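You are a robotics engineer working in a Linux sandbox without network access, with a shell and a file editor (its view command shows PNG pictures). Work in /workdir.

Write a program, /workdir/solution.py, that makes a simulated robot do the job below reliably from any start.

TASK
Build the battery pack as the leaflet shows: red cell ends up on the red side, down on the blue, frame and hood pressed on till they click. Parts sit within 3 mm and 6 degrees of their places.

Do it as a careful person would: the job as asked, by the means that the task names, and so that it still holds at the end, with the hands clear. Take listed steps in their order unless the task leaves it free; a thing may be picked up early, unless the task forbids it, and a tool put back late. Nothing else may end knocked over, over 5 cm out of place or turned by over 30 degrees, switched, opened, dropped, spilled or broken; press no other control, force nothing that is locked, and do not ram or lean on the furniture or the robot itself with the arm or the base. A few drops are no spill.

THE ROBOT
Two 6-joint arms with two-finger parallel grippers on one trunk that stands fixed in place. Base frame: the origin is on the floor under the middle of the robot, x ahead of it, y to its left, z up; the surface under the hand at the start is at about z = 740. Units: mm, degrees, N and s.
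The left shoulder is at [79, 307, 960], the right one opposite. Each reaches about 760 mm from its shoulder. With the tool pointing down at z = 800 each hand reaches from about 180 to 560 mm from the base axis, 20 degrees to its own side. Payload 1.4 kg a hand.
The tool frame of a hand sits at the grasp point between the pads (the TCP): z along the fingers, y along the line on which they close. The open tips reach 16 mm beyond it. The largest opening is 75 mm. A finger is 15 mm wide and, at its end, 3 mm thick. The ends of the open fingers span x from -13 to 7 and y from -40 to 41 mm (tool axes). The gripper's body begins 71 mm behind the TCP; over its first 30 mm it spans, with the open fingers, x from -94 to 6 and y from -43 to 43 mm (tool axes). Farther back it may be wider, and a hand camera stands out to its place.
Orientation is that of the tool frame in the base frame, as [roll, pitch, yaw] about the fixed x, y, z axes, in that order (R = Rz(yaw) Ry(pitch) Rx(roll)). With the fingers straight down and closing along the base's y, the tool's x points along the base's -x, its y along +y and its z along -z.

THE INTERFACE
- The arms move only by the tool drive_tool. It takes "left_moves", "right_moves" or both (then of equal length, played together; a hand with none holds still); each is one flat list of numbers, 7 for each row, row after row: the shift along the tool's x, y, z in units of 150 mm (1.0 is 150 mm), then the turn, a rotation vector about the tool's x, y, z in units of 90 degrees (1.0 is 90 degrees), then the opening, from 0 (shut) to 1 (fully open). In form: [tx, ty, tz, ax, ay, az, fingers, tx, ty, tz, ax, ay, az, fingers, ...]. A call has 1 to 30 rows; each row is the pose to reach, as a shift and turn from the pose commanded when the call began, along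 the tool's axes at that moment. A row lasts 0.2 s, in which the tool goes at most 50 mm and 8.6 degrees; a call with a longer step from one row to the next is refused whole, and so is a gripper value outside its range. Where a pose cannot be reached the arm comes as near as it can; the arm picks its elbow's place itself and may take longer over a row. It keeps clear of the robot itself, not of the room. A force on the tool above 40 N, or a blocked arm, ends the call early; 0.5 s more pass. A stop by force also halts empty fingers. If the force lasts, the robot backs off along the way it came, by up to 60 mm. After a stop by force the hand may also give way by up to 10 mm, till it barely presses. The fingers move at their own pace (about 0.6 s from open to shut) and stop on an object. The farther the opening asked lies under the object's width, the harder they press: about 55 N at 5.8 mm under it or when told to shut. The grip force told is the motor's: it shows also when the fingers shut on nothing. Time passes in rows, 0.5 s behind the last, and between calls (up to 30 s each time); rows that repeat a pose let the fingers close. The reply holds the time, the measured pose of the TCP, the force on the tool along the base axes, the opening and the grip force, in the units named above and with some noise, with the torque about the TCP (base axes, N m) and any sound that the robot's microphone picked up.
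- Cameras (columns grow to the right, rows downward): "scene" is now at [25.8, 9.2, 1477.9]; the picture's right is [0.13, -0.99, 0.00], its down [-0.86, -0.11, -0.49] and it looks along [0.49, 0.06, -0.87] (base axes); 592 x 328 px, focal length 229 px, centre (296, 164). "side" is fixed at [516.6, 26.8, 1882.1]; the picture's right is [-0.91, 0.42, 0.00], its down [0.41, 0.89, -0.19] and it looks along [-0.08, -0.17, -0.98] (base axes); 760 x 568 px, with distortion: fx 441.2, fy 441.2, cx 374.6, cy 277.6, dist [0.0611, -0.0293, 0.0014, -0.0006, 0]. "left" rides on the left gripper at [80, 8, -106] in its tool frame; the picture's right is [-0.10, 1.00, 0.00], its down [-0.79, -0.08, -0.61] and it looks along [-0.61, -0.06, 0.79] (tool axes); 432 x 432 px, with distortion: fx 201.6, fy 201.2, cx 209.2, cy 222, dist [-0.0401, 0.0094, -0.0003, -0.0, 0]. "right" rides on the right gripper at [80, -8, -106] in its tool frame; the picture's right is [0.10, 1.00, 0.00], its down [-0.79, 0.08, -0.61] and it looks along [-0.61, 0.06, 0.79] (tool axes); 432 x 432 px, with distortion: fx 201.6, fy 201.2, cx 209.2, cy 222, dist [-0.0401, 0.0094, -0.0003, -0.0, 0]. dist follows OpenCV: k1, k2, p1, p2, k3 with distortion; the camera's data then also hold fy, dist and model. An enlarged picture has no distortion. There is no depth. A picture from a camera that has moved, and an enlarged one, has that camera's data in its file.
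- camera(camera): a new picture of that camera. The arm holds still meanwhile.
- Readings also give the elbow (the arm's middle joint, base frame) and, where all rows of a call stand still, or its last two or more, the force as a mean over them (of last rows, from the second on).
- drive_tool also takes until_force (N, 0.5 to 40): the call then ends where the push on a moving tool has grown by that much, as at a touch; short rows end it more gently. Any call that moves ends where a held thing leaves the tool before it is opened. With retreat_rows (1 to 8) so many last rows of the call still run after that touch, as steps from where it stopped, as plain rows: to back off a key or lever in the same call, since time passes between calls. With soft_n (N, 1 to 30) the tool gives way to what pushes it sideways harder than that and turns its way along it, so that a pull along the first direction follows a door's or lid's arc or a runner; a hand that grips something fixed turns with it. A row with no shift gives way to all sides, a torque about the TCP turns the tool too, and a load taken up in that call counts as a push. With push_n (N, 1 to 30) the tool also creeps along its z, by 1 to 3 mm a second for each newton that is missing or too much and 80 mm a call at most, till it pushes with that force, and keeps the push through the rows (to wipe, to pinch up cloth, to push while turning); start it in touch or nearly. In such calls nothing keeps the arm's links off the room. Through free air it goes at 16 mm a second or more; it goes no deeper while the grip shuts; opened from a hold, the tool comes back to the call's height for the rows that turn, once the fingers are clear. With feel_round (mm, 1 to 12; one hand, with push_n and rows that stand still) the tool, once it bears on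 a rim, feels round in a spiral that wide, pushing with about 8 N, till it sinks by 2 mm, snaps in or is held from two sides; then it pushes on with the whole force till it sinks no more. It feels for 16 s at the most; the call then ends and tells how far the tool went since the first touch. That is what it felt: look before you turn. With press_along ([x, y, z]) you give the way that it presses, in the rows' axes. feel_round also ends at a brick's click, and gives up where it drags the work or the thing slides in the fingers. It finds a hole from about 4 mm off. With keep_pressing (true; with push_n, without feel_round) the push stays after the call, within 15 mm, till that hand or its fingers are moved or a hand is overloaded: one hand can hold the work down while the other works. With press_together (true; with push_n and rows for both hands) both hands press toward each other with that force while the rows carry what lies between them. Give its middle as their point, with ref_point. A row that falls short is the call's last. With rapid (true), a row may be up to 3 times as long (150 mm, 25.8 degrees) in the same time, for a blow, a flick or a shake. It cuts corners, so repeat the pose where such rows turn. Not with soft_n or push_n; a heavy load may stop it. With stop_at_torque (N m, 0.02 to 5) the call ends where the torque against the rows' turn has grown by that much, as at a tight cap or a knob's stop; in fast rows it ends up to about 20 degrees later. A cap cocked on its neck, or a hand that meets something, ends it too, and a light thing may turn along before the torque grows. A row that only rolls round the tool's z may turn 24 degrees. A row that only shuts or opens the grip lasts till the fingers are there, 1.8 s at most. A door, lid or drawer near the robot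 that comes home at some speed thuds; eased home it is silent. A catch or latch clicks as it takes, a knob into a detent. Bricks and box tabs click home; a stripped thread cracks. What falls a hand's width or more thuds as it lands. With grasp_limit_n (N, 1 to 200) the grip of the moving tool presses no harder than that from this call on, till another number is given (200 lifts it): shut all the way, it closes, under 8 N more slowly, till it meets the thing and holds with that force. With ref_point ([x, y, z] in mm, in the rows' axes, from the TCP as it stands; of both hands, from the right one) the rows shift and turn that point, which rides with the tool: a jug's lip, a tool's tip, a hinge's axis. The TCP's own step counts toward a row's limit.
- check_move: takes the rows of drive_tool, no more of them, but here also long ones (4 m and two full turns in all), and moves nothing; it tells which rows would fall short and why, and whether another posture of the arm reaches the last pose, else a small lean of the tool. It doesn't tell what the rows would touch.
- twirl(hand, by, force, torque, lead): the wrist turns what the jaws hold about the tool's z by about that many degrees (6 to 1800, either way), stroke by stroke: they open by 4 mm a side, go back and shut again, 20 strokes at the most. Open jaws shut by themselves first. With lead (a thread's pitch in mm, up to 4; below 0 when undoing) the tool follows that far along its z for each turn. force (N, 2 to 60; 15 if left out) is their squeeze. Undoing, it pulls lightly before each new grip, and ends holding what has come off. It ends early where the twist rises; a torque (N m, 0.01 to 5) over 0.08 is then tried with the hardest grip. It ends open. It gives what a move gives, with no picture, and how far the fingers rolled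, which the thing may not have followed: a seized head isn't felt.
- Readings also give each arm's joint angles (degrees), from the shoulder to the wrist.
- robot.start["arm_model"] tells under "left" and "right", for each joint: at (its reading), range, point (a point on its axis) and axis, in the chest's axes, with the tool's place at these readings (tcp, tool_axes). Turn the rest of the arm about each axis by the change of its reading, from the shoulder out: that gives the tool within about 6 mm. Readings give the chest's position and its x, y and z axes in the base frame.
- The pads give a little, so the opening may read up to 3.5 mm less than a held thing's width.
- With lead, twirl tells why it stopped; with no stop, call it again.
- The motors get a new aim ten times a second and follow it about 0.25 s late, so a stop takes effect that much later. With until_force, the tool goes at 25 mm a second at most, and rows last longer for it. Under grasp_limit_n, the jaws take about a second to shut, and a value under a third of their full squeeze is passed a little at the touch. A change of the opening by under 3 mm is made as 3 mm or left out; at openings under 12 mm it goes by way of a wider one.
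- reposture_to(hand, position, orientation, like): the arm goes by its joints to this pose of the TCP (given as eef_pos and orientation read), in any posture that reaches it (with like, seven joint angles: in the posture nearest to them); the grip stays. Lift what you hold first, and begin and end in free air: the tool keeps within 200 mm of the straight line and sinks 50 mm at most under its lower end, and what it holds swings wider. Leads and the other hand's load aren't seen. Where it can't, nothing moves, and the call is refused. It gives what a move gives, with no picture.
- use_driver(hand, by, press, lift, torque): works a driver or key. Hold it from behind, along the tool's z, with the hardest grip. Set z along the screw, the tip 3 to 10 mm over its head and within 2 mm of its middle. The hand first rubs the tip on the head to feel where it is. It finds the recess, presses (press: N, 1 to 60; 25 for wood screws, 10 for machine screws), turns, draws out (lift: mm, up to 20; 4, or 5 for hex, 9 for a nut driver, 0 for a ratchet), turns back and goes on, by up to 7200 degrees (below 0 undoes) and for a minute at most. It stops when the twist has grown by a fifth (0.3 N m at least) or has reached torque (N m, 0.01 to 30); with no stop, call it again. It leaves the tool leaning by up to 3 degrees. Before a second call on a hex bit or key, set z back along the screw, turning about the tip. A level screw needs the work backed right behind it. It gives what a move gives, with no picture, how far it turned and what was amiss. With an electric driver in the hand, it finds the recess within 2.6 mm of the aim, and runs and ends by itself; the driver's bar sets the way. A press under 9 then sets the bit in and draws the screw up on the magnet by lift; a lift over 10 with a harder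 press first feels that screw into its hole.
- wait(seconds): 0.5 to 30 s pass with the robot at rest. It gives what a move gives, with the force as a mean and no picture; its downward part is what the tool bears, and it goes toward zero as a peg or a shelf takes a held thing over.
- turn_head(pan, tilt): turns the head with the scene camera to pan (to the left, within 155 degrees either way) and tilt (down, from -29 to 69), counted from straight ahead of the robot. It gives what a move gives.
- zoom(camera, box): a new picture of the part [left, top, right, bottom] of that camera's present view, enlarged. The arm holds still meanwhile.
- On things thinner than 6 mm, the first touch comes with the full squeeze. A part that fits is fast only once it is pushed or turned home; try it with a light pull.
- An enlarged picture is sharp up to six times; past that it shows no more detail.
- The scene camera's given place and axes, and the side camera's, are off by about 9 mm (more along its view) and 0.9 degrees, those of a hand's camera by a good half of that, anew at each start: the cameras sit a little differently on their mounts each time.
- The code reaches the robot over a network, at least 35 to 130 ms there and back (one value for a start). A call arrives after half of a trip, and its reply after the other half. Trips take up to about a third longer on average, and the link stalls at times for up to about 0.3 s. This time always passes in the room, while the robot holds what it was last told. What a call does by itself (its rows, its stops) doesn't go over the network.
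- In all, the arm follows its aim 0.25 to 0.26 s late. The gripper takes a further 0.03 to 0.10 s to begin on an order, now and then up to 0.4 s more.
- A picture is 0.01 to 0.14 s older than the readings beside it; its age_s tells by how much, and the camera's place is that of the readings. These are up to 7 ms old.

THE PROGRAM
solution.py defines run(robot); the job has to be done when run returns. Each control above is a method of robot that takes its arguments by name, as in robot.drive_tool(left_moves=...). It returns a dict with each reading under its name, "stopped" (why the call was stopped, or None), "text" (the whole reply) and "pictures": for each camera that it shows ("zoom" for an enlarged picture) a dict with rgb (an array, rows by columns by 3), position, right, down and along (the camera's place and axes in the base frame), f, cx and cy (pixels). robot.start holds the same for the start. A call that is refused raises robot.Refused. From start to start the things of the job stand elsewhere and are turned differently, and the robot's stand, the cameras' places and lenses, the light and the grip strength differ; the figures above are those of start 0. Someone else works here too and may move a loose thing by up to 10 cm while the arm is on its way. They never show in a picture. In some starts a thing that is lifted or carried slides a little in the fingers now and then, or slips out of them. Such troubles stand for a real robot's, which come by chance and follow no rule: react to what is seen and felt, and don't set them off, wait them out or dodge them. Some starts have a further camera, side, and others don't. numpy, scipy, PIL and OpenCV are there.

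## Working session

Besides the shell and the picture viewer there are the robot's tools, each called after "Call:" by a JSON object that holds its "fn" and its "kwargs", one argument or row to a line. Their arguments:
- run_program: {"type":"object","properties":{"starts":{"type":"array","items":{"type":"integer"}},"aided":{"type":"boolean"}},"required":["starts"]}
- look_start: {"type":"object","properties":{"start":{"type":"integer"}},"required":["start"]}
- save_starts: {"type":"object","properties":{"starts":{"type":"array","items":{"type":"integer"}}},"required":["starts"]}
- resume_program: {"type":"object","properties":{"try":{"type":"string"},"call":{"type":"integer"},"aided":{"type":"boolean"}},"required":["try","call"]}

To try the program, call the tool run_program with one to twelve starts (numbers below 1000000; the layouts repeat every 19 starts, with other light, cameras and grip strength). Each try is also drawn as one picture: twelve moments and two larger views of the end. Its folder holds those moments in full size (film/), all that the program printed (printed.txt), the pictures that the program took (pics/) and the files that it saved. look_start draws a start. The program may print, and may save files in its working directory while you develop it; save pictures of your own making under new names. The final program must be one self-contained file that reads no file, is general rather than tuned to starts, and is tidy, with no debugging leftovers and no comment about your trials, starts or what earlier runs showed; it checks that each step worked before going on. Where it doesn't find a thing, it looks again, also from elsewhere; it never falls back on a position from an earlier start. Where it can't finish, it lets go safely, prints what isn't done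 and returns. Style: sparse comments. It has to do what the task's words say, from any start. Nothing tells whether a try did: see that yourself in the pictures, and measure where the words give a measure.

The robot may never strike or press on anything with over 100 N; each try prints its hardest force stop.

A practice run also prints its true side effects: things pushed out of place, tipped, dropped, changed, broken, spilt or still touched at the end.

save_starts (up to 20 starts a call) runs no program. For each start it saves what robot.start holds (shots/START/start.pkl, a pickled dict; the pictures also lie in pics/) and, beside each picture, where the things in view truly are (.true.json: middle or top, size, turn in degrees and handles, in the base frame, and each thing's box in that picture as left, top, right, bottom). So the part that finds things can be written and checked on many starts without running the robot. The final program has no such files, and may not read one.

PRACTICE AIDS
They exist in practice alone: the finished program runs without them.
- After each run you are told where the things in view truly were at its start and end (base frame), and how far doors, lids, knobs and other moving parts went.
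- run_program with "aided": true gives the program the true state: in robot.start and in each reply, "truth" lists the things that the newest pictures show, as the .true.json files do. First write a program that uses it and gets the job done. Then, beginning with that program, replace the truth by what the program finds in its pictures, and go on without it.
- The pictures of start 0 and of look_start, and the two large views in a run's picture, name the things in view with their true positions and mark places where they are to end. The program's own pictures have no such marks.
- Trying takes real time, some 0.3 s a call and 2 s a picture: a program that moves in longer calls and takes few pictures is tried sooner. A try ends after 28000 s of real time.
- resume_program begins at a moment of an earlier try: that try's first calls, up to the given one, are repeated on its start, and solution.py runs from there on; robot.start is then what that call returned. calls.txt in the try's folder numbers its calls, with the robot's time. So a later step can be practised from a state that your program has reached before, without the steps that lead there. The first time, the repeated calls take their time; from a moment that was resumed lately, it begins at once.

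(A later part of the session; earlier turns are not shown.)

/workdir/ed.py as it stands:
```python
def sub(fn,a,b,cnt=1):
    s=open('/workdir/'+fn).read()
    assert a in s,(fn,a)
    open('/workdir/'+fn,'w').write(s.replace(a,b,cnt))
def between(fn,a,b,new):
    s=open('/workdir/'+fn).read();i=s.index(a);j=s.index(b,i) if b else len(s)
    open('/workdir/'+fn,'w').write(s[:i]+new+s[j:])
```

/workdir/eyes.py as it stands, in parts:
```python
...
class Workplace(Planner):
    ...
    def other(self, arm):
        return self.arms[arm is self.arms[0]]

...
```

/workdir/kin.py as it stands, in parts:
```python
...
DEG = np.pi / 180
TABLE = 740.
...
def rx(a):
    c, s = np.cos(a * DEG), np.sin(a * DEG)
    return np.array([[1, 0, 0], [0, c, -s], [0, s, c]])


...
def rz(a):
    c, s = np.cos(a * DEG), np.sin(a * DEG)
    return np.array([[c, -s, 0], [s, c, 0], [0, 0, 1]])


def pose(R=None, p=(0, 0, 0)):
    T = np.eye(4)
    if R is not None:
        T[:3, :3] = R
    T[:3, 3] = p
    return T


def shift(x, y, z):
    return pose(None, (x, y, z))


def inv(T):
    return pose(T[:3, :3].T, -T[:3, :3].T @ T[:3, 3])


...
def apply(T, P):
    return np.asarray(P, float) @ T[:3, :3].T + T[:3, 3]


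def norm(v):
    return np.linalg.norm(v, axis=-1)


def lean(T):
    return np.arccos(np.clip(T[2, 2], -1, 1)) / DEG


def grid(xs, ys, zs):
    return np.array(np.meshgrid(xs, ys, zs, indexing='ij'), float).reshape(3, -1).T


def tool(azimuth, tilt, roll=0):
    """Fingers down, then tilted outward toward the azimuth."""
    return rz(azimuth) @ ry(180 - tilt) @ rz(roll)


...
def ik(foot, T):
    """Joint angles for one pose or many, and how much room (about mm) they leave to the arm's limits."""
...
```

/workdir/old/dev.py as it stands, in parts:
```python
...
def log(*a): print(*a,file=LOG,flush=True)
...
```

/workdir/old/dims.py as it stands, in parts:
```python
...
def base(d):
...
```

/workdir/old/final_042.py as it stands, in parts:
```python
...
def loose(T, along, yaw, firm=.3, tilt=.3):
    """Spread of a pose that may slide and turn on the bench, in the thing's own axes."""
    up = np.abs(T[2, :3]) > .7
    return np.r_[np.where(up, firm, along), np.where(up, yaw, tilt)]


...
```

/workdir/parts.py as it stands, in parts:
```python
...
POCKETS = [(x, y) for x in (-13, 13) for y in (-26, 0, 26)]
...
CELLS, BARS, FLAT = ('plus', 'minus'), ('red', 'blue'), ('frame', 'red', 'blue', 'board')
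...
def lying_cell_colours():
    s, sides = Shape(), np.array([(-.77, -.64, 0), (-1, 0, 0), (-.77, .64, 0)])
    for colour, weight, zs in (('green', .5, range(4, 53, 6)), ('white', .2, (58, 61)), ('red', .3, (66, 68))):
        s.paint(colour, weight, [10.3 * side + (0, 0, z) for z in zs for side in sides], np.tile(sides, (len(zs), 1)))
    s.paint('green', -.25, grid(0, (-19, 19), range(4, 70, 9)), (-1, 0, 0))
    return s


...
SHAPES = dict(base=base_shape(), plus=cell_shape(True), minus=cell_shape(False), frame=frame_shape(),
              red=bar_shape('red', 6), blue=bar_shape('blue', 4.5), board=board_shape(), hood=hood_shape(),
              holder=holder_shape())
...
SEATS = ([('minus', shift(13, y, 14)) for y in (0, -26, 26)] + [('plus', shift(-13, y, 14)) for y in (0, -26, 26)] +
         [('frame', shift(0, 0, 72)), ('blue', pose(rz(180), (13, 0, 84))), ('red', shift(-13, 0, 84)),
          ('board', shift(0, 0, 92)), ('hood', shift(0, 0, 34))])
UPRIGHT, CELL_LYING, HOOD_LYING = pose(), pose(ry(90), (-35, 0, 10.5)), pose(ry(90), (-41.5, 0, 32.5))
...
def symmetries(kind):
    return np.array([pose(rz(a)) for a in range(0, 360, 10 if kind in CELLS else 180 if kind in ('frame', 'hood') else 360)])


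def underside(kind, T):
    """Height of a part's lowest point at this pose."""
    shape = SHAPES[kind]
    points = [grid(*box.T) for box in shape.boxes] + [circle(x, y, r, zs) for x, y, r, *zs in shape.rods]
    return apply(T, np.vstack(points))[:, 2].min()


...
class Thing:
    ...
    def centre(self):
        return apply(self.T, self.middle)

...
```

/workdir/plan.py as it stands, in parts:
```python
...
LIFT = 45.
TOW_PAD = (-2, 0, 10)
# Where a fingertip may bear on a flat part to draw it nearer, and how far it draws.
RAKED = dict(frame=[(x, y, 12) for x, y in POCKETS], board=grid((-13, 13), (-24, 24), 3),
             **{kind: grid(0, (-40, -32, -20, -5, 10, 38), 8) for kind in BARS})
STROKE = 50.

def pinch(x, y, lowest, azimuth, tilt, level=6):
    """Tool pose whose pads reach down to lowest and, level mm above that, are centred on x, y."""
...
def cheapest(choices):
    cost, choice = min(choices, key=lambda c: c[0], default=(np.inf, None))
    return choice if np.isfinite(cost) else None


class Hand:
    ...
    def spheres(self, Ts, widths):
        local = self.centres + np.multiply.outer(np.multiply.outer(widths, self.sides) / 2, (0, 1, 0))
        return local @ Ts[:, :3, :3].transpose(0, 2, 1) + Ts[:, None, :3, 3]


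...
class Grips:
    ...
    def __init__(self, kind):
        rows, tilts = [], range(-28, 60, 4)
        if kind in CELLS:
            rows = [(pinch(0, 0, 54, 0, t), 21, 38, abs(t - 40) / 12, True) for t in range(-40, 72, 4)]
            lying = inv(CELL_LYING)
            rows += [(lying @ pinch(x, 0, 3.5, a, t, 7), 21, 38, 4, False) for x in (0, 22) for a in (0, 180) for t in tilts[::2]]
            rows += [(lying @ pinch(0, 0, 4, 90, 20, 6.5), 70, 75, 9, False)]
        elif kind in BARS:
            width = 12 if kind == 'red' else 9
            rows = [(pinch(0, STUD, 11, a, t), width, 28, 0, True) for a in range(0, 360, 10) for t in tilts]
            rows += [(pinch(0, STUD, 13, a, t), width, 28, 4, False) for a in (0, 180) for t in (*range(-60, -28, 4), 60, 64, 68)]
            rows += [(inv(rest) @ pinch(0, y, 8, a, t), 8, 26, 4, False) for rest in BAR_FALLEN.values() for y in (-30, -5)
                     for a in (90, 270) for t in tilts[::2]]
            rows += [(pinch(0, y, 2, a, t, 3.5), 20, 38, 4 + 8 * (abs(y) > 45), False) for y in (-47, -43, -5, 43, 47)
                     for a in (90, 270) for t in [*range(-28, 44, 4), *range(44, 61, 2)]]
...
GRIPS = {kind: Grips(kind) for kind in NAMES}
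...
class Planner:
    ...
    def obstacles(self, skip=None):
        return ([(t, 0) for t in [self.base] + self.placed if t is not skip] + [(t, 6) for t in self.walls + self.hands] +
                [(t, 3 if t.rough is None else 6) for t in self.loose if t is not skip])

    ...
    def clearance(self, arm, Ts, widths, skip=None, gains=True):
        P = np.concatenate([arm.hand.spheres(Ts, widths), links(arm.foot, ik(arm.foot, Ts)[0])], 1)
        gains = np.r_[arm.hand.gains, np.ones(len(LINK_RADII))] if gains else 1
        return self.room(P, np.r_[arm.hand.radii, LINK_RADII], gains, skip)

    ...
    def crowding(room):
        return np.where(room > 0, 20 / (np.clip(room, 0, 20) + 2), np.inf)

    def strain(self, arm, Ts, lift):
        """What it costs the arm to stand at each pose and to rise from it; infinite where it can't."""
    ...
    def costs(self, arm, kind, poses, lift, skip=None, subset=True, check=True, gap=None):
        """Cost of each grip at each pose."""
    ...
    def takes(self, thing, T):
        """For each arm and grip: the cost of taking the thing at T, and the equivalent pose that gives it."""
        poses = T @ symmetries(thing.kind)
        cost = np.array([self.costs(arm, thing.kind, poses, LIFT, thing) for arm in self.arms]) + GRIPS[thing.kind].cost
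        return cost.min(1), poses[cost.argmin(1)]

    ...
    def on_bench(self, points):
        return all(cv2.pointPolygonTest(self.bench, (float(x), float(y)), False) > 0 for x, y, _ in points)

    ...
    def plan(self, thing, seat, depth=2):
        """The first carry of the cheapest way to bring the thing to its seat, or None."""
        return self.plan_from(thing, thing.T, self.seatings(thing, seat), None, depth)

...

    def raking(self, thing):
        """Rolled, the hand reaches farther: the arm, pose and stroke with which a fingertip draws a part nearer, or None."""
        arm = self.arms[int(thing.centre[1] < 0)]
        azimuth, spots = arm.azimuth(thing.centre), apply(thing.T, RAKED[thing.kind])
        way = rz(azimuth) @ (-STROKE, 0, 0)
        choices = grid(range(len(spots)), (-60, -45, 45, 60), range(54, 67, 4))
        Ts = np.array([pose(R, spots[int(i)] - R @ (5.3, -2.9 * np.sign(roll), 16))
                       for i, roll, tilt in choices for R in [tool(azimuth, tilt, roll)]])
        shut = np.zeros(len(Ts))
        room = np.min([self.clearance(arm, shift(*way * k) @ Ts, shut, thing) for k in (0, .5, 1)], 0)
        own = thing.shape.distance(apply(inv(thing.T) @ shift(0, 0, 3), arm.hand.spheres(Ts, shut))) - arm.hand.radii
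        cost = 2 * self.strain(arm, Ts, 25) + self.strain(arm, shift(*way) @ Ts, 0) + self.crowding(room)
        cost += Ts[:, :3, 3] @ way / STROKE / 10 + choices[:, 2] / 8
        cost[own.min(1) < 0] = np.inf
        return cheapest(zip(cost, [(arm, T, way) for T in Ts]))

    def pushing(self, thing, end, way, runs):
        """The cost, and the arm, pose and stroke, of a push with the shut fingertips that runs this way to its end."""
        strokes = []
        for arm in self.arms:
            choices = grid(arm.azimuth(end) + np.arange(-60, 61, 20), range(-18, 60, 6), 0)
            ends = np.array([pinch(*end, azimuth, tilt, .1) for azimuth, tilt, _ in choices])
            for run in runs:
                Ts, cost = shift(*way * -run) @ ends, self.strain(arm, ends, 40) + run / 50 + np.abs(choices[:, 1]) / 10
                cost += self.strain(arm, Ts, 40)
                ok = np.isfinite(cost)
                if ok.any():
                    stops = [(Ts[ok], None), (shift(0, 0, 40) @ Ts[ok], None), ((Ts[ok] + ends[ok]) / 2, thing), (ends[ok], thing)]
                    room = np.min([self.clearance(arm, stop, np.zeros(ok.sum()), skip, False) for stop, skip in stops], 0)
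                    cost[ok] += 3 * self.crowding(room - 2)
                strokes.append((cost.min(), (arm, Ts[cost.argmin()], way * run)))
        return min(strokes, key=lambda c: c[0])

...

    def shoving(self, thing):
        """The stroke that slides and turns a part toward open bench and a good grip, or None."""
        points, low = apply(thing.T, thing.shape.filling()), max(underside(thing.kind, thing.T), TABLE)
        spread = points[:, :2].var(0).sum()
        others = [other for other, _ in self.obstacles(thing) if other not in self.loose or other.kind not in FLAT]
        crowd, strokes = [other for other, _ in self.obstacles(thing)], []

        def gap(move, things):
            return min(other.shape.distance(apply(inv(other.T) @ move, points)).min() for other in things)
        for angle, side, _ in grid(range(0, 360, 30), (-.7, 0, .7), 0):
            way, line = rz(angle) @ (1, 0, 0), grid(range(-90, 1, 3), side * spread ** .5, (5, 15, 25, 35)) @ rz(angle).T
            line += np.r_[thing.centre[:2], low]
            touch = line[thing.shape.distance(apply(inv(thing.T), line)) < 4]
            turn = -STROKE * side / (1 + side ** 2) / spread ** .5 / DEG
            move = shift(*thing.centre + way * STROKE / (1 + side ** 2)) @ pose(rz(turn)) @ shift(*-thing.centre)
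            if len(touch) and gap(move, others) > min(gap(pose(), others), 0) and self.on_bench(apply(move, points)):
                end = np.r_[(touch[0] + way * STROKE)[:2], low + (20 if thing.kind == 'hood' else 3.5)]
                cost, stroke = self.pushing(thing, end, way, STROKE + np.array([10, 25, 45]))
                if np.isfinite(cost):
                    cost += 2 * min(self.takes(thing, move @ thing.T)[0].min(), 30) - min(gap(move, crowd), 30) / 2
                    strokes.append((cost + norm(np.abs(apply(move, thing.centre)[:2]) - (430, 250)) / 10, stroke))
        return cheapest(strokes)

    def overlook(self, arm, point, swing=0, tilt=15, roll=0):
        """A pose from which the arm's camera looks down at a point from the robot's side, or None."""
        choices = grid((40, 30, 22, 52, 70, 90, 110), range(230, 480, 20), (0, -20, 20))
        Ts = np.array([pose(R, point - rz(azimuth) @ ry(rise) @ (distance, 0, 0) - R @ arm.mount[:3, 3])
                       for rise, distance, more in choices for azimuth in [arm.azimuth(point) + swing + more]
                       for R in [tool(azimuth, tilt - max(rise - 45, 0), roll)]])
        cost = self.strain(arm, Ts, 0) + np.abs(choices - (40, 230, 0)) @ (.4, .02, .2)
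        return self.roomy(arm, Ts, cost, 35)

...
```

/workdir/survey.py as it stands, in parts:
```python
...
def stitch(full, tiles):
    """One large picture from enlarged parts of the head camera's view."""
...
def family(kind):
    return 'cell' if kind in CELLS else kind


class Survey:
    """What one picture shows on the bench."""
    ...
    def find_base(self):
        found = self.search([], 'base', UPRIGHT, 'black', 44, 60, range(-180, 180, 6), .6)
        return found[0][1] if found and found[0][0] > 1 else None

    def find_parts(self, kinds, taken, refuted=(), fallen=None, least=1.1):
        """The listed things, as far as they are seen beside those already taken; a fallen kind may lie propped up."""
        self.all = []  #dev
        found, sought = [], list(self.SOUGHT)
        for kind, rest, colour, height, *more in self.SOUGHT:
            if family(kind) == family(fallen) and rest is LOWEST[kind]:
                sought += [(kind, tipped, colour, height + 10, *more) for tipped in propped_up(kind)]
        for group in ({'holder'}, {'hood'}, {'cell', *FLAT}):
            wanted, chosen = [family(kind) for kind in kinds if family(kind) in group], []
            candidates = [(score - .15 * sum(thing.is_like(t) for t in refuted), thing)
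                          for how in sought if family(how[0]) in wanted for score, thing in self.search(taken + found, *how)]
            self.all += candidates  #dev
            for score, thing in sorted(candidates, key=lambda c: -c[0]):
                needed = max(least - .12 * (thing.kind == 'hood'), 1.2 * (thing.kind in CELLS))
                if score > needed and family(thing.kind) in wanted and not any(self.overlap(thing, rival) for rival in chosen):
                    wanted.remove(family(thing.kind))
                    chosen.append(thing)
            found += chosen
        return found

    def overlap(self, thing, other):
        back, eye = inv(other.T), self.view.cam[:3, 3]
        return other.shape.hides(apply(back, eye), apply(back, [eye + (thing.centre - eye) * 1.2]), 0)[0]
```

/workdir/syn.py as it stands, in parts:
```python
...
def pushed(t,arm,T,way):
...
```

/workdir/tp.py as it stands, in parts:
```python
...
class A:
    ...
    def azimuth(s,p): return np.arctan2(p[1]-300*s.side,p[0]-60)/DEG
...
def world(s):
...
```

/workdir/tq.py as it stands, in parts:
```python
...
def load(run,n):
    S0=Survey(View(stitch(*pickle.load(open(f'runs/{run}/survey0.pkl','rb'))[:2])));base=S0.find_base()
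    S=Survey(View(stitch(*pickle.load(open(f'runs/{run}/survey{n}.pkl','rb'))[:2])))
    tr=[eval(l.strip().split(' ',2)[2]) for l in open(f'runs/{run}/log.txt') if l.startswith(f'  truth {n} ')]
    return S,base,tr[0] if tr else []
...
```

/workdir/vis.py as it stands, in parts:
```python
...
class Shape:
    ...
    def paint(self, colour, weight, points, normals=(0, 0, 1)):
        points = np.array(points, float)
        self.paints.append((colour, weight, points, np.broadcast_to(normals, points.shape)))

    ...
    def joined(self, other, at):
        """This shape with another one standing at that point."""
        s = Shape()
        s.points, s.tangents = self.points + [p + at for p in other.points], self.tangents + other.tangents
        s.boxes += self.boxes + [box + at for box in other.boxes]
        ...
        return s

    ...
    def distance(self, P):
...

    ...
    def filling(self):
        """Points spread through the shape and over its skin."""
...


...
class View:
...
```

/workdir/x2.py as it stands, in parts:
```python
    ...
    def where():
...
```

View /tmp/m.png

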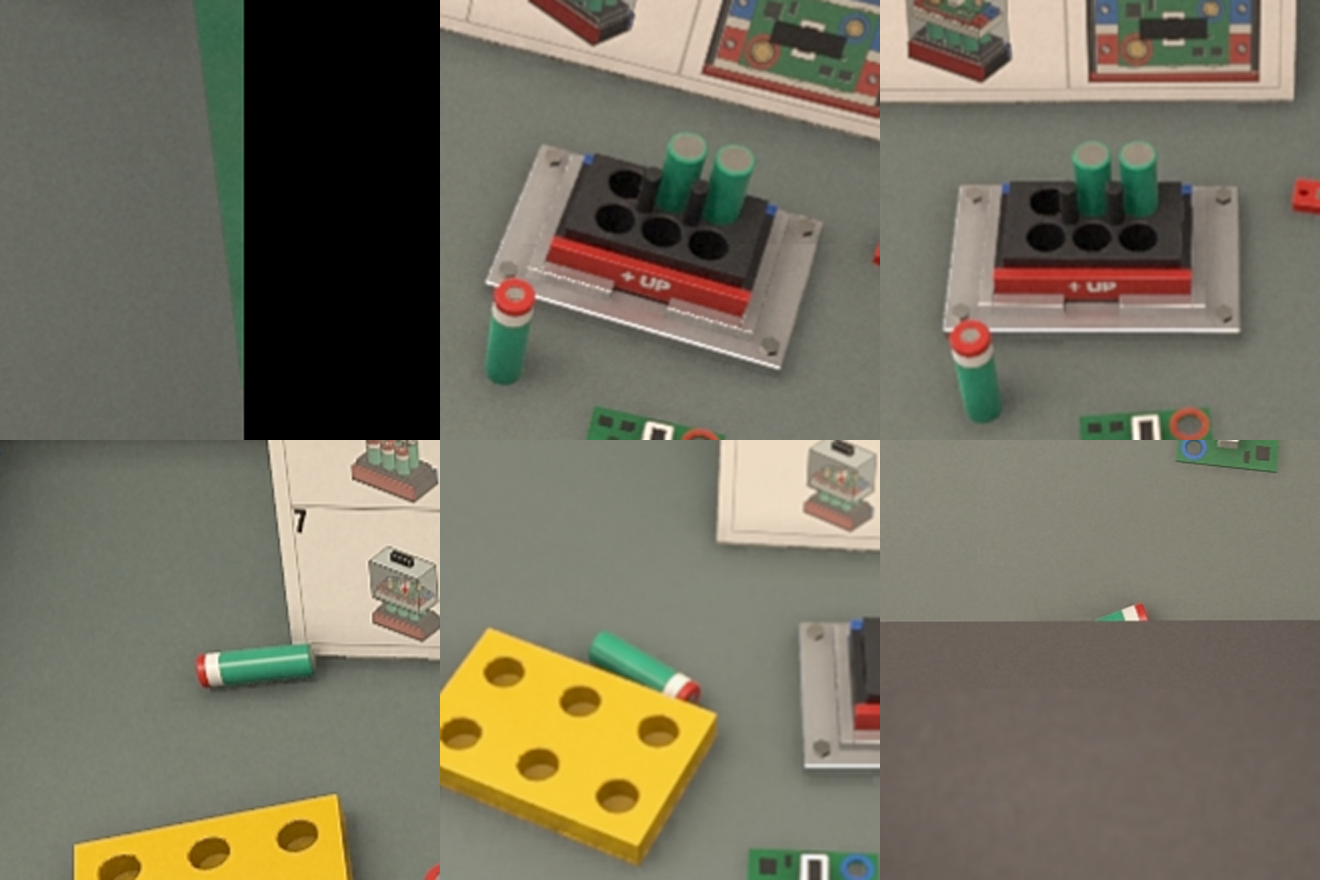

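```bash
cd /workdir && cat > tcl.py <<'E'
# tcl.py : awkward lying cells
from syn import *
def case(L,xy,a,nseat=2,verbose=True):
    P=world(L)
    for kind,seat in SEATS[:nseat]:
        P.base.shape=P.base.shape.joined(SHAPES[kind],seat[:3,3]);P.loose.remove([t for t in P.loose if t.kind==kind][0])
    kind,seat=SEATS[nseat];t=[t for t in P.loose if t.kind==kind][0]
    t.T=pose(rz(a),(*xy,740))@CELL_LYING
    if kind=='minus': t.T=t.T@pose(rx(180),(0,0,70))
    for u in P.loose: u.rough=None
    return P,t,seat
def attempt(P,t,seat):
    txt=''
    for k in range(6):
        for depth,P.daring in ((0,0),(2,0),(2,3.5)):
            h=P.plan(t,seat,depth)
            if h: break
        if not h:
            st=P.raking(t) if t.kind in RAKED else None
            if st: t.T=shift(*st[2]*.5)@t.T;txt+='~%s '%st[2][:2].round();continue
            st=P.shoving(t)
            if st: t.T=pushed(t,*st);txt+='^%s '%t.centre[:2].round();continue
            return txt+'FAIL'
        txt+='%sw%d(%d)%s '%(h.arm.name,h.width,h.cost,'!'*bool(P.daring));t.T=h.target
        if h.final: return txt
    return txt+'FAIL'
if __name__=='__main__':
  for L,xy,a in ((112%19,(724,354),99),(117%19,(643,38),-127),(111%19,(175,45),-70)):
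    for f in (0,180):
        t0=time.time();print(L,xy,a+f,attempt(*case(L,xy,a+f)),'%.0fs'%(time.time()-t0),flush=True)
E
python3 tcl.py; PYTHONPATH=. python3 - <<'E'
from ed import *
sub('plan.py','''rows += [(lying @ pinch(0, 0, 4, 90, 20, 6.5), 70, 75, 9, False)]''','''rows += [(lying @ pinch(0, 0, 4, a, 20, 6.5), 70, 75, 9, False) for a in (90, 270)]''')
E
python3 tcl.py; grep -h "gripped .* 70$" runs/*/log.txt | sort | uniq -c
```

```text
17 (724, 354) 99 ^[741. 314.] ^[759. 281.] FAIL 2s
17 (724, 354) 279 ^[741. 314.] Lw21(65)! Rw21(5)  2s
3 (643, 38) -127 FAIL 1s
3 (643, 38) 53 FAIL 1s
16 (175, 45) -70 FAIL 6s
16 (175, 45) 110 FAIL 6s
17 (724, 354) 99 ^[741. 314.] ^[759. 281.] FAIL 2s
17 (724, 354) 279 ^[741. 314.] Lw21(65)! Rw21(5)  2s
3 (643, 38) -127 FAIL 1s
3 (643, 38) 53 FAIL 1s
16 (175, 45) -70 FAIL 6s
16 (175, 45) 110 FAIL 6s
      1   gripped 68.90 70
      1   gripped 69.00 70
      2   gripped 69.10 70
      5   gripped 69.20 70
      3   gripped 69.30 70
```

```bash
cd /workdir && cat > /tmp/dbg.py <<'E'
from tcl import *
for L,xy,a in ((112%19,(724,354),99),(117%19,(643,38),-127),(111%19,(175,45),-70)):
    P,t,seat=case(L,xy,a);G=GRIPS[t.kind];poses=t.T@symmetries(t.kind);P.daring=3.5
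    for arm in P.arms:
        c=P.costs(arm,t.kind,poses,LIFT,t,check=False);ii=np.argwhere(np.isfinite(c));out=[]
        if len(ii):
            Ts=np.array([poses[i]@G.T[j] for i,j in ii]);w=G.gap[ii[:,1]]
            r0=P.clearance(arm,Ts,w,t,False);r1=P.clearance(arm,shift(0,0,45)@Ts,w,t,False)
            for k in np.argsort(-r0)[:3]: out.append('w%d tilt%d r%.1f/%.1f'%(G.width[ii[k,1]],tl(Ts[k]),r0[k],r1[k]))
        print(xy,arm.name,len(ii),out)
E
PYTHONPATH=. python3 /tmp/dbg.py
```

```text
Traceback (most recent call last):
  File "/tmp/dbg.py", line 1, in <module>
    from tcl import *
  File "/workdir/tcl.py", line 2, in <module>
    from syn import *
  File "/workdir/syn.py", line 1, in <module>
    from tp import *
  File "/workdir/tp.py", line 1, in <module>
    from plan import *
  File "/workdir/plan.py", line 1, in <module>
    from survey import *  #dev
    ^^^^^^^^^^^^^^^^^^^^
  File "/workdir/survey.py", line 1, in <module>
    from parts import *  #dev
    ^^^^^^^^^^^^^^^^^^^
  File "/workdir/parts.py", line 1, in <module>
    from vis import *  #dev
    ^^^^^^^^^^^^^^^^^
  File "/workdir/vis.py", line 1, in <module>
    from kin import *  #dev
    ^^^^^^^^^^^^^^^^^
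  File "/workdir/kin.py", line 4, in <module>
    import cv2
ModuleNotFoundError: No module named 'cv2'
```

```bash
cd /workdir && cp /tmp/dbg.py dbg.py && python3 dbg.py
```

```text
(724, 354) L 6 ['w70 tilt50 r-12.2/32.8', 'w70 tilt60 r-14.9/5.8', 'w70 tilt70 r-41.5/-18.7']
(724, 354) R 0 []
(643, 38) L 6 ['w70 tilt40 r-8.6/24.5', 'w70 tilt50 r-9.9/24.5', 'w70 tilt60 r-14.2/13.0']
(643, 38) R 8 ['w21 tilt51 r-9.6/26.3', 'w21 tilt51 r-11.0/20.7', 'w21 tilt52 r-11.2/24.0']
(175, 45) L 133 ['w70 tilt-50 r-13.5/0.1', 'w21 tilt-28 r-21.1/-45.8', 'w21 tilt-26 r-21.1/-33.2']
(175, 45) R 127 ['w21 tilt48 r-28.2/-36.6', 'w70 tilt-30 r-30.6/-21.2', 'w21 tilt41 r-32.7/-39.3']
```

```bash
cd /workdir && python3 - <<'E'
from ed import *
between('plan.py','    def raking(self, thing):','    def pushing(self','''    def drawing(self, thing, arm, way, turns):
        """The cost, and the arm, pose and stroke, with which a fingertip bears on a part and draws it this way."""
        spots = apply(thing.T, RAKED[thing.kind]) + (0, 0, 10.5 * (thing.kind in CELLS))
        hands = [tool(arm.azimuth(thing.centre) + swing, tilt, roll) for swing, roll, tilt in turns]
        Ts = np.array([pose(R, spot - R @ TIPS[(TIPS @ R[2]).argmin()]) for spot in spots for R in hands])
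        cost = 2 * self.strain(arm, Ts, 25) + self.strain(arm, shift(*way) @ Ts, 0)
        cost += Ts[:, :3, 3] @ way / STROKE / 10 + np.tile(np.abs(turns[:, 2]), len(spots)) / 8
        ok = np.isfinite(cost)
        if ok.any():
            shut = np.zeros(ok.sum())
            room = np.min([self.clearance(arm, shift(*way * k) @ Ts[ok], shut, thing) for k in (0, .5, 1)], 0)
            own = thing.shape.distance(apply(inv(thing.T) @ shift(0, 0, 3), arm.hand.spheres(Ts[ok], shut))) - arm.hand.radii
            cost[ok] += np.where(own.min(1) < 0, np.inf, self.crowding(room))
        return cost.min(), (arm, Ts[cost.argmin()], way)

    def raking(self, thing):
        """Rolled, the hand reaches farther: the stroke that draws a flat part nearer, or None."""
        arm = self.arms[int(thing.centre[1] < 0)]
        way = rz(arm.azimuth(thing.centre)) @ (-STROKE, 0, 0)
        return cheapest([self.drawing(thing, arm, way, grid(0, (-60, -45, 45, 60), range(54, 67, 4)))])

''')
between('plan.py','    def shoving(self, thing):','    def overlook(','''    def prospect(self, thing, move):
        """How ill a part would lie for a grip after this slide; infinite if it would run into something."""
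        points, crowd = apply(thing.T, thing.shape.filling()), [other for other, _ in self.obstacles(thing)]
        firm = [other for other in crowd if other not in self.loose or other.kind not in FLAT]

        def gap(T, things):
            return min(other.shape.distance(apply(inv(other.T) @ T, points)).min() for other in things)
        if gap(move, firm) < min(gap(pose(), firm), 0) or not self.on_bench(apply(move, points)):
            return np.inf
        cost = 2 * min(self.takes(thing, move @ thing.T)[0].min(), 30) - min(gap(move, crowd), 30) / 2
        return cost + norm(np.abs(apply(move, thing.centre)[:2]) - (430, 250)) / 10

    def shoving(self, thing):
        """The stroke, a push from the side or a draw from above, that slides a part toward a good grip, or None."""
        size = np.sqrt(apply(thing.T, thing.shape.filling())[:, :2].var(0).sum())
        low, strokes = max(underside(thing.kind, thing.T), TABLE), []
        for angle, side, _ in grid(range(0, 360, 30), (-.7, 0, .7), 0):
            way, line = rz(angle) @ (1, 0, 0), grid(range(-90, 1, 3), side * size, (5, 15, 25, 35)) @ rz(angle).T
            line += np.r_[thing.centre[:2], low]
            touch = line[thing.shape.distance(apply(inv(thing.T), line)) < 4]
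            if len(touch):
                end = np.r_[(touch[0] + way * STROKE)[:2], low + (20 if thing.kind == 'hood' else 3.5)]
                tries = [self.pushing(thing, end, way, STROKE + np.array([10, 25, 45]))]
                if side == 0 and (thing.kind in CELLS or thing.kind in FLAT and lean(thing.T) < 15):
                    turns = grid((-60, -30, 0, 30, 60), (-60, -45, 0, 45, 60), (-54, -40, 40, 54, 62))
                    tries += [self.drawing(thing, arm, way * STROKE, turns) for arm in self.arms]
                cost, stroke = min(tries, key=lambda c: c[0])
                if np.isfinite(cost):
                    slide, turn = STROKE / (1 + side ** 2) * way, -STROKE * side / (1 + side ** 2) / size / DEG
                    move = shift(*thing.centre + slide) @ pose(rz(turn)) @ shift(*-thing.centre)
                    strokes.append((cost + self.prospect(thing, move), stroke))
        return cheapest(strokes)

''')
sub('plan.py','''# Where a fingertip may bear on a flat part to draw it nearer, and how far it draws.
RAKED = dict(frame=[(x, y, 12) for x, y in POCKETS], board=grid((-13, 13), (-24, 24), 3),
             **{kind: grid(0, (-40, -32, -20, -5, 10, 38), 8) for kind in BARS})
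''','''TIPS = grid((-5.2, 5.3), (-2.9, 2.9), 16)
# Where a fingertip may bear on a part to draw it along, and how far it draws.
RAKED = dict(frame=[(x, y, 12) for x, y in POCKETS], board=grid((-13, 13), (-24, 24), 3),
             **{kind: grid(0, (-40, -32, -20, -5, 10, 38), 8) for kind in BARS},
             **{kind: grid(0, 0, (12, 35, 58)) for kind in CELLS})
''')
s=open('tcl.py').read()
s=s.replace('''            st=P.raking(t) if t.kind in RAKED else None
            if st: t.T=shift(*st[2]*.5)@t.T;txt+='~%s '%st[2][:2].round();continue
            st=P.shoving(t)
''','''            st=P.shoving(t)
            if st and abs(norm(st[2])-50)<1:
                ax=t.T[:3,2];w=st[2];t.T=shift(*w*.5+ax*(w@ax)*.3)@t.T;txt+='~%s%s%s '%(st[0].name,ik(st[0].foot,st[1])[0].round().astype(int),t.centre[:2].round());continue
''')
open('tcl.py','w').write(s)
E
cat tr.py | head -20; python3 tcl.py; python3 tr.py; cd old/v048 && cp ../../tr.py ../../tp.py ../../dev.py . && python3 tr.py; rm tr.py tp.py dev.py
```

```text
# tr.py : raking plans for far flat parts
from tp import *
rng=np.random.default_rng(int(sys.argv[1]))
for n in range(int(sys.argv[2])):
    P=world(11);P.walls=[];kind=rng.choice(FLAT) if n else 'red';t=[t for t in P.loose if t.kind==kind][0]
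    for a in P.arms: a.foot=a.foot+(-22,0,0);a.reach=lambda T,a=a:ik(a.foot,T)
    P.loose=[u for u in P.loose if u is t or u.kind in('holder','board','hood')]
    if n: t.T=pose(rz(rng.uniform(0,360)),(rng.uniform(720,790),rng.uniform(-420,-230),740))
    txt='';seat=[s for k,s in SEATS if k==kind][0];xy=t.T[:2,3].round()
    for j in range(6):
        h=P.plan(t,seat)
        if not(h and h.arm.reach(h.source@h.grip)[1]>16):
            r=P.raking(t)
            if r: txt+='RAKE%s%s '%(ik(r[0].foot,r[1])[0][[2,5]].round(),apply(inv(t.T)@r[1],(5.3,0,16))[:2].round());t.T=shift(*r[2]*.75)@t.T;continue
        if not h: txt+='FAIL';break
        txt+=f'{h.arm.name}w{h.width:.0f}({h.cost:.0f}) ';t.T=h.target
        if h.final: break
    print(kind,xy,txt,flush=True)
17 (724, 354) 99 ~L[ 12  66  69  -9   6 -56][703. 336.] Lw70(28) Lw21(5)  1s
17 (724, 354) 279 ~L[ 12  66  69  -9   6 -56][703. 336.] Lw70(28) Lw21(5)  1s
3 (643, 38) -127 ~L[-17  62  78 -14   6 -56][636.   3.] Lw70(30) Lw21(6)  2s
3 (643, 38) 53 ~L[-21  62  74 -10   2   2][622.   4.] ~R[23 61 69 10 -4 56][591.  -3.] Rw21(22) Rw21(3)  6s
16 (175, 45) -70 ~L[-51  58  82  70  27   7][196.  60.] ~L[-36  44 112  59  22 -88][223.  55.] Lw70(30) Lw21(5)  12s
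16 (175, 45) 110 ~L[-51  58  82  70  27   7][196.  60.] ~L[-38  47 106  61  23 -90][217.  75.] Lw70(26) Lw21(5)  12sTraceback (most recent call last):
  File "/workdir/tr.py", line 3, in <module>
    rng=np.random.default_rng(int(sys.argv[1]))
                                  ~~~~~~~~^^^
IndexError: list index out of range
Traceback (most recent call last):
  File "/workdir/old/v048/tr.py", line 3, in <module>
    rng=np.random.default_rng(int(sys.argv[1]))
                                  ~~~~~~~~^^^
IndexError: list index out of range
```

```bash
cd /workdir && python3 tr.py 1 4; cd old/v048 && cp ../../tr.py ../../tp.py ../../dev.py . && ln -s ../../shots shots; python3 tr.py 1 4; rm tr.py tp.py dev.py shots; cd /workdir; cat > dbg.py <<'E'
from tq import *
for run,n in (('049_start118',2),('049_start118',8),('049_start118',6),('049_start118',29),('049_start114',20)):
    S,base,tr=load(run,n);base.shape=base.shape.joined(SHAPES['minus'],SEATS[0][1][:3,3]).joined(SHAPES['minus'],SEATS[1][1][:3,3])
    f=S.find_parts([k for k,_ in SEATS[2:]]+['holder'],[base],(),'minus')
    print(run,n,[(t.kind,t.centre.round().tolist(),round(lean(t.T)),np.round(t.note,2).tolist()) for t in f if t.kind in CELLS])
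E
python3 dbg.py
```

```text
red [ 779. -210.] RAKE[ 55. -43.][  2. -39.] Rw20(22) Rw12(3) 
red [ 730. -240.] RAKE[ 58. -44.][ 2. -6.] Rw12(4) 
blue [ 750. -263.] Rw9(8) 
red [ 722. -277.] RAKE[58. 43.][-2. -7.] Rw12(19) Rw12(5) 
red [ 779. -210.] RAKE[ 55. -43.][  2. -39.] Rw20(22) Rw12(3) 
red [ 730. -240.] RAKE[ 58. -44.][ 2. -6.] Rw12(4) 
blue [ 750. -263.] Rw9(8) 
red [ 722. -277.] RAKE[58. 43.][-2. -7.] Rw12(19) Rw12(5) 
049_start118 2 [('minus', [548.0, 247.0, 779.0], 0, [0.62, 0.98]), ('minus', [562.0, 346.0, 779.0], 0, [0.6, 0.95]), ('plus', [571.0, 415.0, 775.0], 0, [0.76, 0.81]), ('plus', [518.0, 107.0, 775.0], 0, [0.7, 0.81])]
049_start118 8 [('plus', [571.0, 415.0, 775.0], 0, [0.76, 0.81]), ('plus', [402.0, 232.0, 775.0], 0, [0.72, 0.81]), ('plus', [518.0, 107.0, 775.0], 0, [0.71, 0.81]), ('minus', [634.0, 48.0, 785.0], 0, [0.49, 0.89])]
049_start118 6 [('plus', [571.0, 415.0, 775.0], 0, [0.76, 0.81]), ('plus', [518.0, 107.0, 775.0], 0, [0.72, 0.81]), ('plus', [402.0, 232.0, 775.0], 0, [0.71, 0.81]), ('plus', [374.0, -649.0, 761.0], 72, [0.7, 0.65])]
049_start118 29 [('plus', [571.0, 415.0, 775.0], 0, [0.77, 0.81]), ('plus', [402.0, 232.0, 775.0], 0, [0.72, 0.81]), ('plus', [518.0, 107.0, 775.0], 0, [0.71, 0.81]), ('plus', [376.0, -649.0, 761.0], 72, [0.69, 0.65])]
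049_start114 20 [('minus', [582.0, -3.0, 785.0], 0, [0.47, 0.88])]
```

```bash
cd /workdir && python3 - <<'E'
from ed import *
sub('parts.py','''    s.paint('green', -.25, grid(0, (-19, 19), range(4, 70, 9)), (-1, 0, 0))
''','''    s.paint('green', -.25, grid(0, (-19, 19), range(4, 70, 9)), (-1, 0, 0))
    s.paint('green', -.3, grid(0, 0, (-22, -15, 85, 92)), (-1, 0, 0))
''')
sub('survey.py','''"""The listed things, as far as they are seen beside those already taken; a fallen kind may lie propped up."""''','''"""The listed things, as far as they are seen beside the base and the others taken; a fallen kind may lie propped up."""''')
sub('survey.py','''                needed = max(least - .12 * (thing.kind == 'hood'), 1.2 * (thing.kind in CELLS))
                if score > needed and family(thing.kind) in wanted and not any(self.overlap(thing, rival) for rival in chosen):
''','''                needed = max(least - .12 * (thing.kind == 'hood'), 1.2 * (thing.kind in CELLS))
                in_pack = (np.abs(apply(inv(taken[0].T), thing.centre)[:2]) < (36, 60)).all()
                claimed = in_pack or any(self.overlap(thing, rival) for rival in chosen)
                if score > needed and family(thing.kind) in wanted and not claimed:
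''')
E
python3 dbg.py; cat tl.py | head -20; cat > tl3.py <<'E'
# tl3.py RUNs : every survey after a drop: are lying cells found?
from tq import *
import glob
for run in sys.argv[1:]:
    L=open(f'runs/{run}/log.txt').read().split('\n');seated=0;S0=None;after=False
    for l in L:
        if l.startswith('  seated'): seated+=float(l.split()[3])>.55
        if l.startswith('TROUBLE forced'): after=True
        if l.startswith('  truth') and after:
            after=False;n=int(l.split()[1]);tr=eval(l.strip().split(' ',2)[2])
            if S0 is None: S0=Survey(View(stitch(*pickle.load(open(f'runs/{run}/survey0.pkl','rb'))[:2])));b0=S0.find_base()
            S=Survey(View(stitch(*pickle.load(open(f'runs/{run}/survey{n}.pkl','rb'))[:2])));base=Thing('base',b0.T)
            for k,s in SEATS[:seated]: base.shape=base.shape.joined(SHAPES[k],s[:3,3])
            f=S.find_parts([k for k,_ in SEATS[seated:]]+['holder'],[base],(),'minus');c=[t for t in f if t.kind in CELLS]
            print(run[-3:],n,len(c),'of',6-seated,[(t.centre.round().astype(int).tolist(),round(lean(t.T)),np.round(t.note,2).tolist()) for t in c if lean(t.T)>20],[x[1] for x in tr if x[0]=='pack' and 20<x[2]<160 and x[1][2]<765],flush=True)
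E
(python3 tl3.py 049_start108 049_start109 049_start110 049_start111 049_start112 049_start113 > tl_a.txt & python3 tl3.py 049_start114 049_start115 049_start116 049_start117 049_start119 > tl_b.txt; wait); cat tl_a.txt tl_b.txt
```

```text
049_start118 2 [('minus', [548.0, 247.0, 779.0], 0, [0.62, 0.98]), ('minus', [562.0, 346.0, 779.0], 0, [0.6, 0.95]), ('plus', [571.0, 415.0, 775.0], 0, [0.76, 0.81]), ('plus', [518.0, 107.0, 775.0], 0, [0.7, 0.81])]
049_start118 8 [('plus', [571.0, 415.0, 775.0], 0, [0.76, 0.81]), ('plus', [402.0, 232.0, 775.0], 0, [0.72, 0.81]), ('plus', [518.0, 107.0, 775.0], 0, [0.71, 0.81])]
049_start118 6 [('plus', [571.0, 415.0, 775.0], 0, [0.76, 0.81]), ('plus', [518.0, 107.0, 775.0], 0, [0.72, 0.81]), ('plus', [402.0, 232.0, 775.0], 0, [0.71, 0.81])]
049_start118 29 [('plus', [571.0, 415.0, 775.0], 0, [0.77, 0.81]), ('plus', [402.0, 232.0, 775.0], 0, [0.72, 0.81]), ('plus', [518.0, 107.0, 775.0], 0, [0.71, 0.81])]
049_start114 20 []
from survey import *
from dev import *
for fn in sys.argv[1:]:
    S=Survey(View(stitch(*pickle.load(open(fn,'rb'))[:2])));b=S.find_base();t0=time.time()
    if not b: print(fn,'no base');continue
    found=S.find_parts([k for k,_ in SEATS]+['holder'],[b]);out=[]
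    f=lambda t:'%s%s z%.0f %.2f+%.2f'%(t.kind[:2],'L' if lean(t.T)>45 else '',t.centre[2]-740,t.note[0],t.note[1])
    for t in found:
        riv=sorted([(s,u) for s,u in S.all if s>1.15 and u is not t and u.kind not in('hood','holder') and not u.is_like(t) and S.overlap(u,t)],key=lambda c:-c[0])
        if (riv or lean(t.T)>45 or sum(t.note)<1.35) and t.kind not in('hood','holder'):
            out.append('%s %s{%s}'%(np.round(t.centre[:2]).astype(int).tolist(),f(t),', '.join(f(u) for s,u in riv[:2])))
    print(fn[5:],len(found),'%.0fs'%(time.time()-t0),'; '.join(out))
108 1 6 of 6 [([469, 2, 751], 90, [0.68, 0.95])] [[469, 1, 751]]
108 2 5 of 5 [([469, 2, 751], 90, [0.68, 0.95]), ([591, 58, 751], 92, [0.6, 0.92])] [[469, 1, 751], [595, 59, 751]]
108 7 4 of 4 [([579, 43, 751], 90, [0.6, 0.92])] [[583, 43, 751]]
108 8 3 of 3 [] []
108 9 2 of 2 [([519, 68, 751], 90, [0.69, 0.96])] [[520, 69, 750]]
108 10 1 of 1 [([332, 118, 751], 90, [0.66, 0.96])] [[328, 119, 751]]
109 1 6 of 6 [([515, 356, 752], 93, [0.68, 0.89])] [[508, 399, 751]]
109 2 5 of 5 [([515, 356, 752], 93, [0.67, 0.89])] [[508, 399, 751]]
109 3 4 of 4 [([581, 369, 751], 90, [0.52, 0.94])] [[574, 413, 751]]
109 4 3 of 3 [([494, 297, 751], 90, [0.72, 0.95])] [[485, 336, 751]]
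109 5 2 of 2 [([494, 297, 751], 90, [0.72, 0.95]), ([400, 294, 752], 87, [0.62, 0.96])] [[485, 336, 751], [389, 332, 751]]
109 6 1 of 1 [([397, 294, 753], 86, [0.58, 0.96])] [[386, 332, 751]]
110 1 6 of 6 [] []
110 2 5 of 5 [([507, 312, 776], 84, [0.51, 0.91])] []
110 3 4 of 4 [([409, 212, 751], 90, [0.74, 0.96])] [[404, 213, 751]]
110 4 3 of 3 [([580, 188, 751], 90, [0.59, 0.96])] [[576, 192, 751]]
110 5 2 of 2 [([404, 246, 751], 90, [0.71, 0.96]), ([580, 188, 751], 90, [0.59, 0.94])] [[576, 192, 751], [399, 249, 751]]
110 6 1 of 1 [([581, 186, 750], 90, [0.59, 0.96])] [[577, 190, 751]]
111 1 6 of 6 [([512, 139, 751], 90, [0.67, 0.94])] [[504, 135, 751]]
111 2 5 of 5 [([564, 173, 778], 81, [0.75, 0.94]), ([512, 139, 751], 90, [0.67, 0.94])] [[504, 135, 751]]
111 3 3 of 4 [] [[175, 45, 751]]
112 1 6 of 6 [([591, 196, 751], 90, [0.66, 0.96])] [[596, 216, 751]]
112 2 5 of 5 [([591, 196, 751], 90, [0.66, 0.96]), ([712, 328, 756], 79, [0.6, 0.95])] [[596, 216, 751], [724, 354, 750]]
113 1 6 of 6 [] []
113 2 5 of 5 [] []
113 3 4 of 4 [([445, 113, 751], 90, [0.71, 0.96])] [[460, 130, 751]]
113 4 3 of 3 [([542, 267, 750], 90, [0.55, 0.96])] [[563, 287, 751]]
113 5 2 of 2 [([504, 72, 751], 90, [0.67, 0.96]), ([542, 267, 750], 90, [0.54, 0.96])] [[563, 287, 751], [520, 86, 751]]
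113 6 1 of 1 [([499, 68, 751], 90, [0.66, 0.96])] [[515, 83, 751]]
114 1 6 of 6 [] []
114 2 5 of 5 [([538, 128, 751], 90, [0.61, 0.96])] [[551, 120, 751]]
114 4 4 of 4 [([579, 217, 751], 90, [0.68, 0.9])] [[590, 211, 751]]
114 5 2 of 3 [] [[-156, -314, 11]]
114 8 1 of 2 [([538, 104, 751], 90, [0.66, 0.96])] [[549, 96, 751], [-156, -314, 11]]
115 1 6 of 6 [([484, 277, 751], 90, [0.6, 0.94])] [[491, 278, 751]]
115 2 5 of 5 [([458, 123, 751], 90, [0.69, 0.91]), ([484, 277, 751], 90, [0.6, 0.94])] [[491, 278, 751], [464, 125, 751]]
115 3 4 of 4 [([402, 164, 751], 90, [0.72, 0.96])] [[408, 164, 751]]
115 4 3 of 3 [] []
115 5 2 of 2 [([420, 54, 751], 90, [0.68, 0.96])] [[426, 55, 751]]
115 6 1 of 1 [([482, 4, 751], 90, [0.68, 0.95])] [[490, 6, 751]]
116 1 6 of 6 [([477, -25, 751], 90, [0.72, 0.95])] [[485, -16, 751]]
116 2 5 of 5 [([477, -25, 751], 90, [0.71, 0.95]), ([453, 43, 751], 90, [0.71, 0.91])] [[485, -16, 751], [460, 52, 751]]
116 3 4 of 4 [([444, 53, 751], 90, [0.72, 0.96])] [[451, 62, 751]]
116 4 3 of 3 [([404, -45, 752], 93, [0.77, 0.96])] [[411, -38, 751]]
116 5 2 of 2 [([404, -45, 753], 94, [0.77, 0.96])] [[411, -38, 751]]
116 6 1 of 1 [([376, -4, 751], 90, [0.74, 0.96])] [[381, 4, 751]]
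117 1 6 of 6 [([634, 48, 750], 90, [0.46, 0.94])] [[643, 38, 751]]
117 2 5 of 5 [([684, -18, 751], 90, [0.57, 0.93]), ([634, 48, 750], 90, [0.46, 0.94])] [[643, 38, 751], [695, -29, 750]]
119 1 6 of 6 [([428, 341, 751], 90, [0.72, 0.96])] [[438, 345, 751]]
119 2 5 of 5 [([428, 341, 751], 90, [0.73, 0.96]), ([604, 202, 751], 90, [0.63, 0.9])] [[610, 205, 751], [438, 345, 751]]
119 3 4 of 4 [([622, 219, 751], 89, [0.68, 0.96])] [[629, 221, 751]]
119 5 3 of 3 [([595, 120, 751], 90, [0.66, 0.93])] [[599, 122, 751]]
119 6 2 of 2 [([595, 120, 751], 90, [0.69, 0.93]), ([642, 204, 751], 91, [0.61, 0.96])] [[650, 206, 751], [599, 122, 751]]
119 7 1 of 1 [([551, 312, 773], 91, [0.76, 0.95])] []
```

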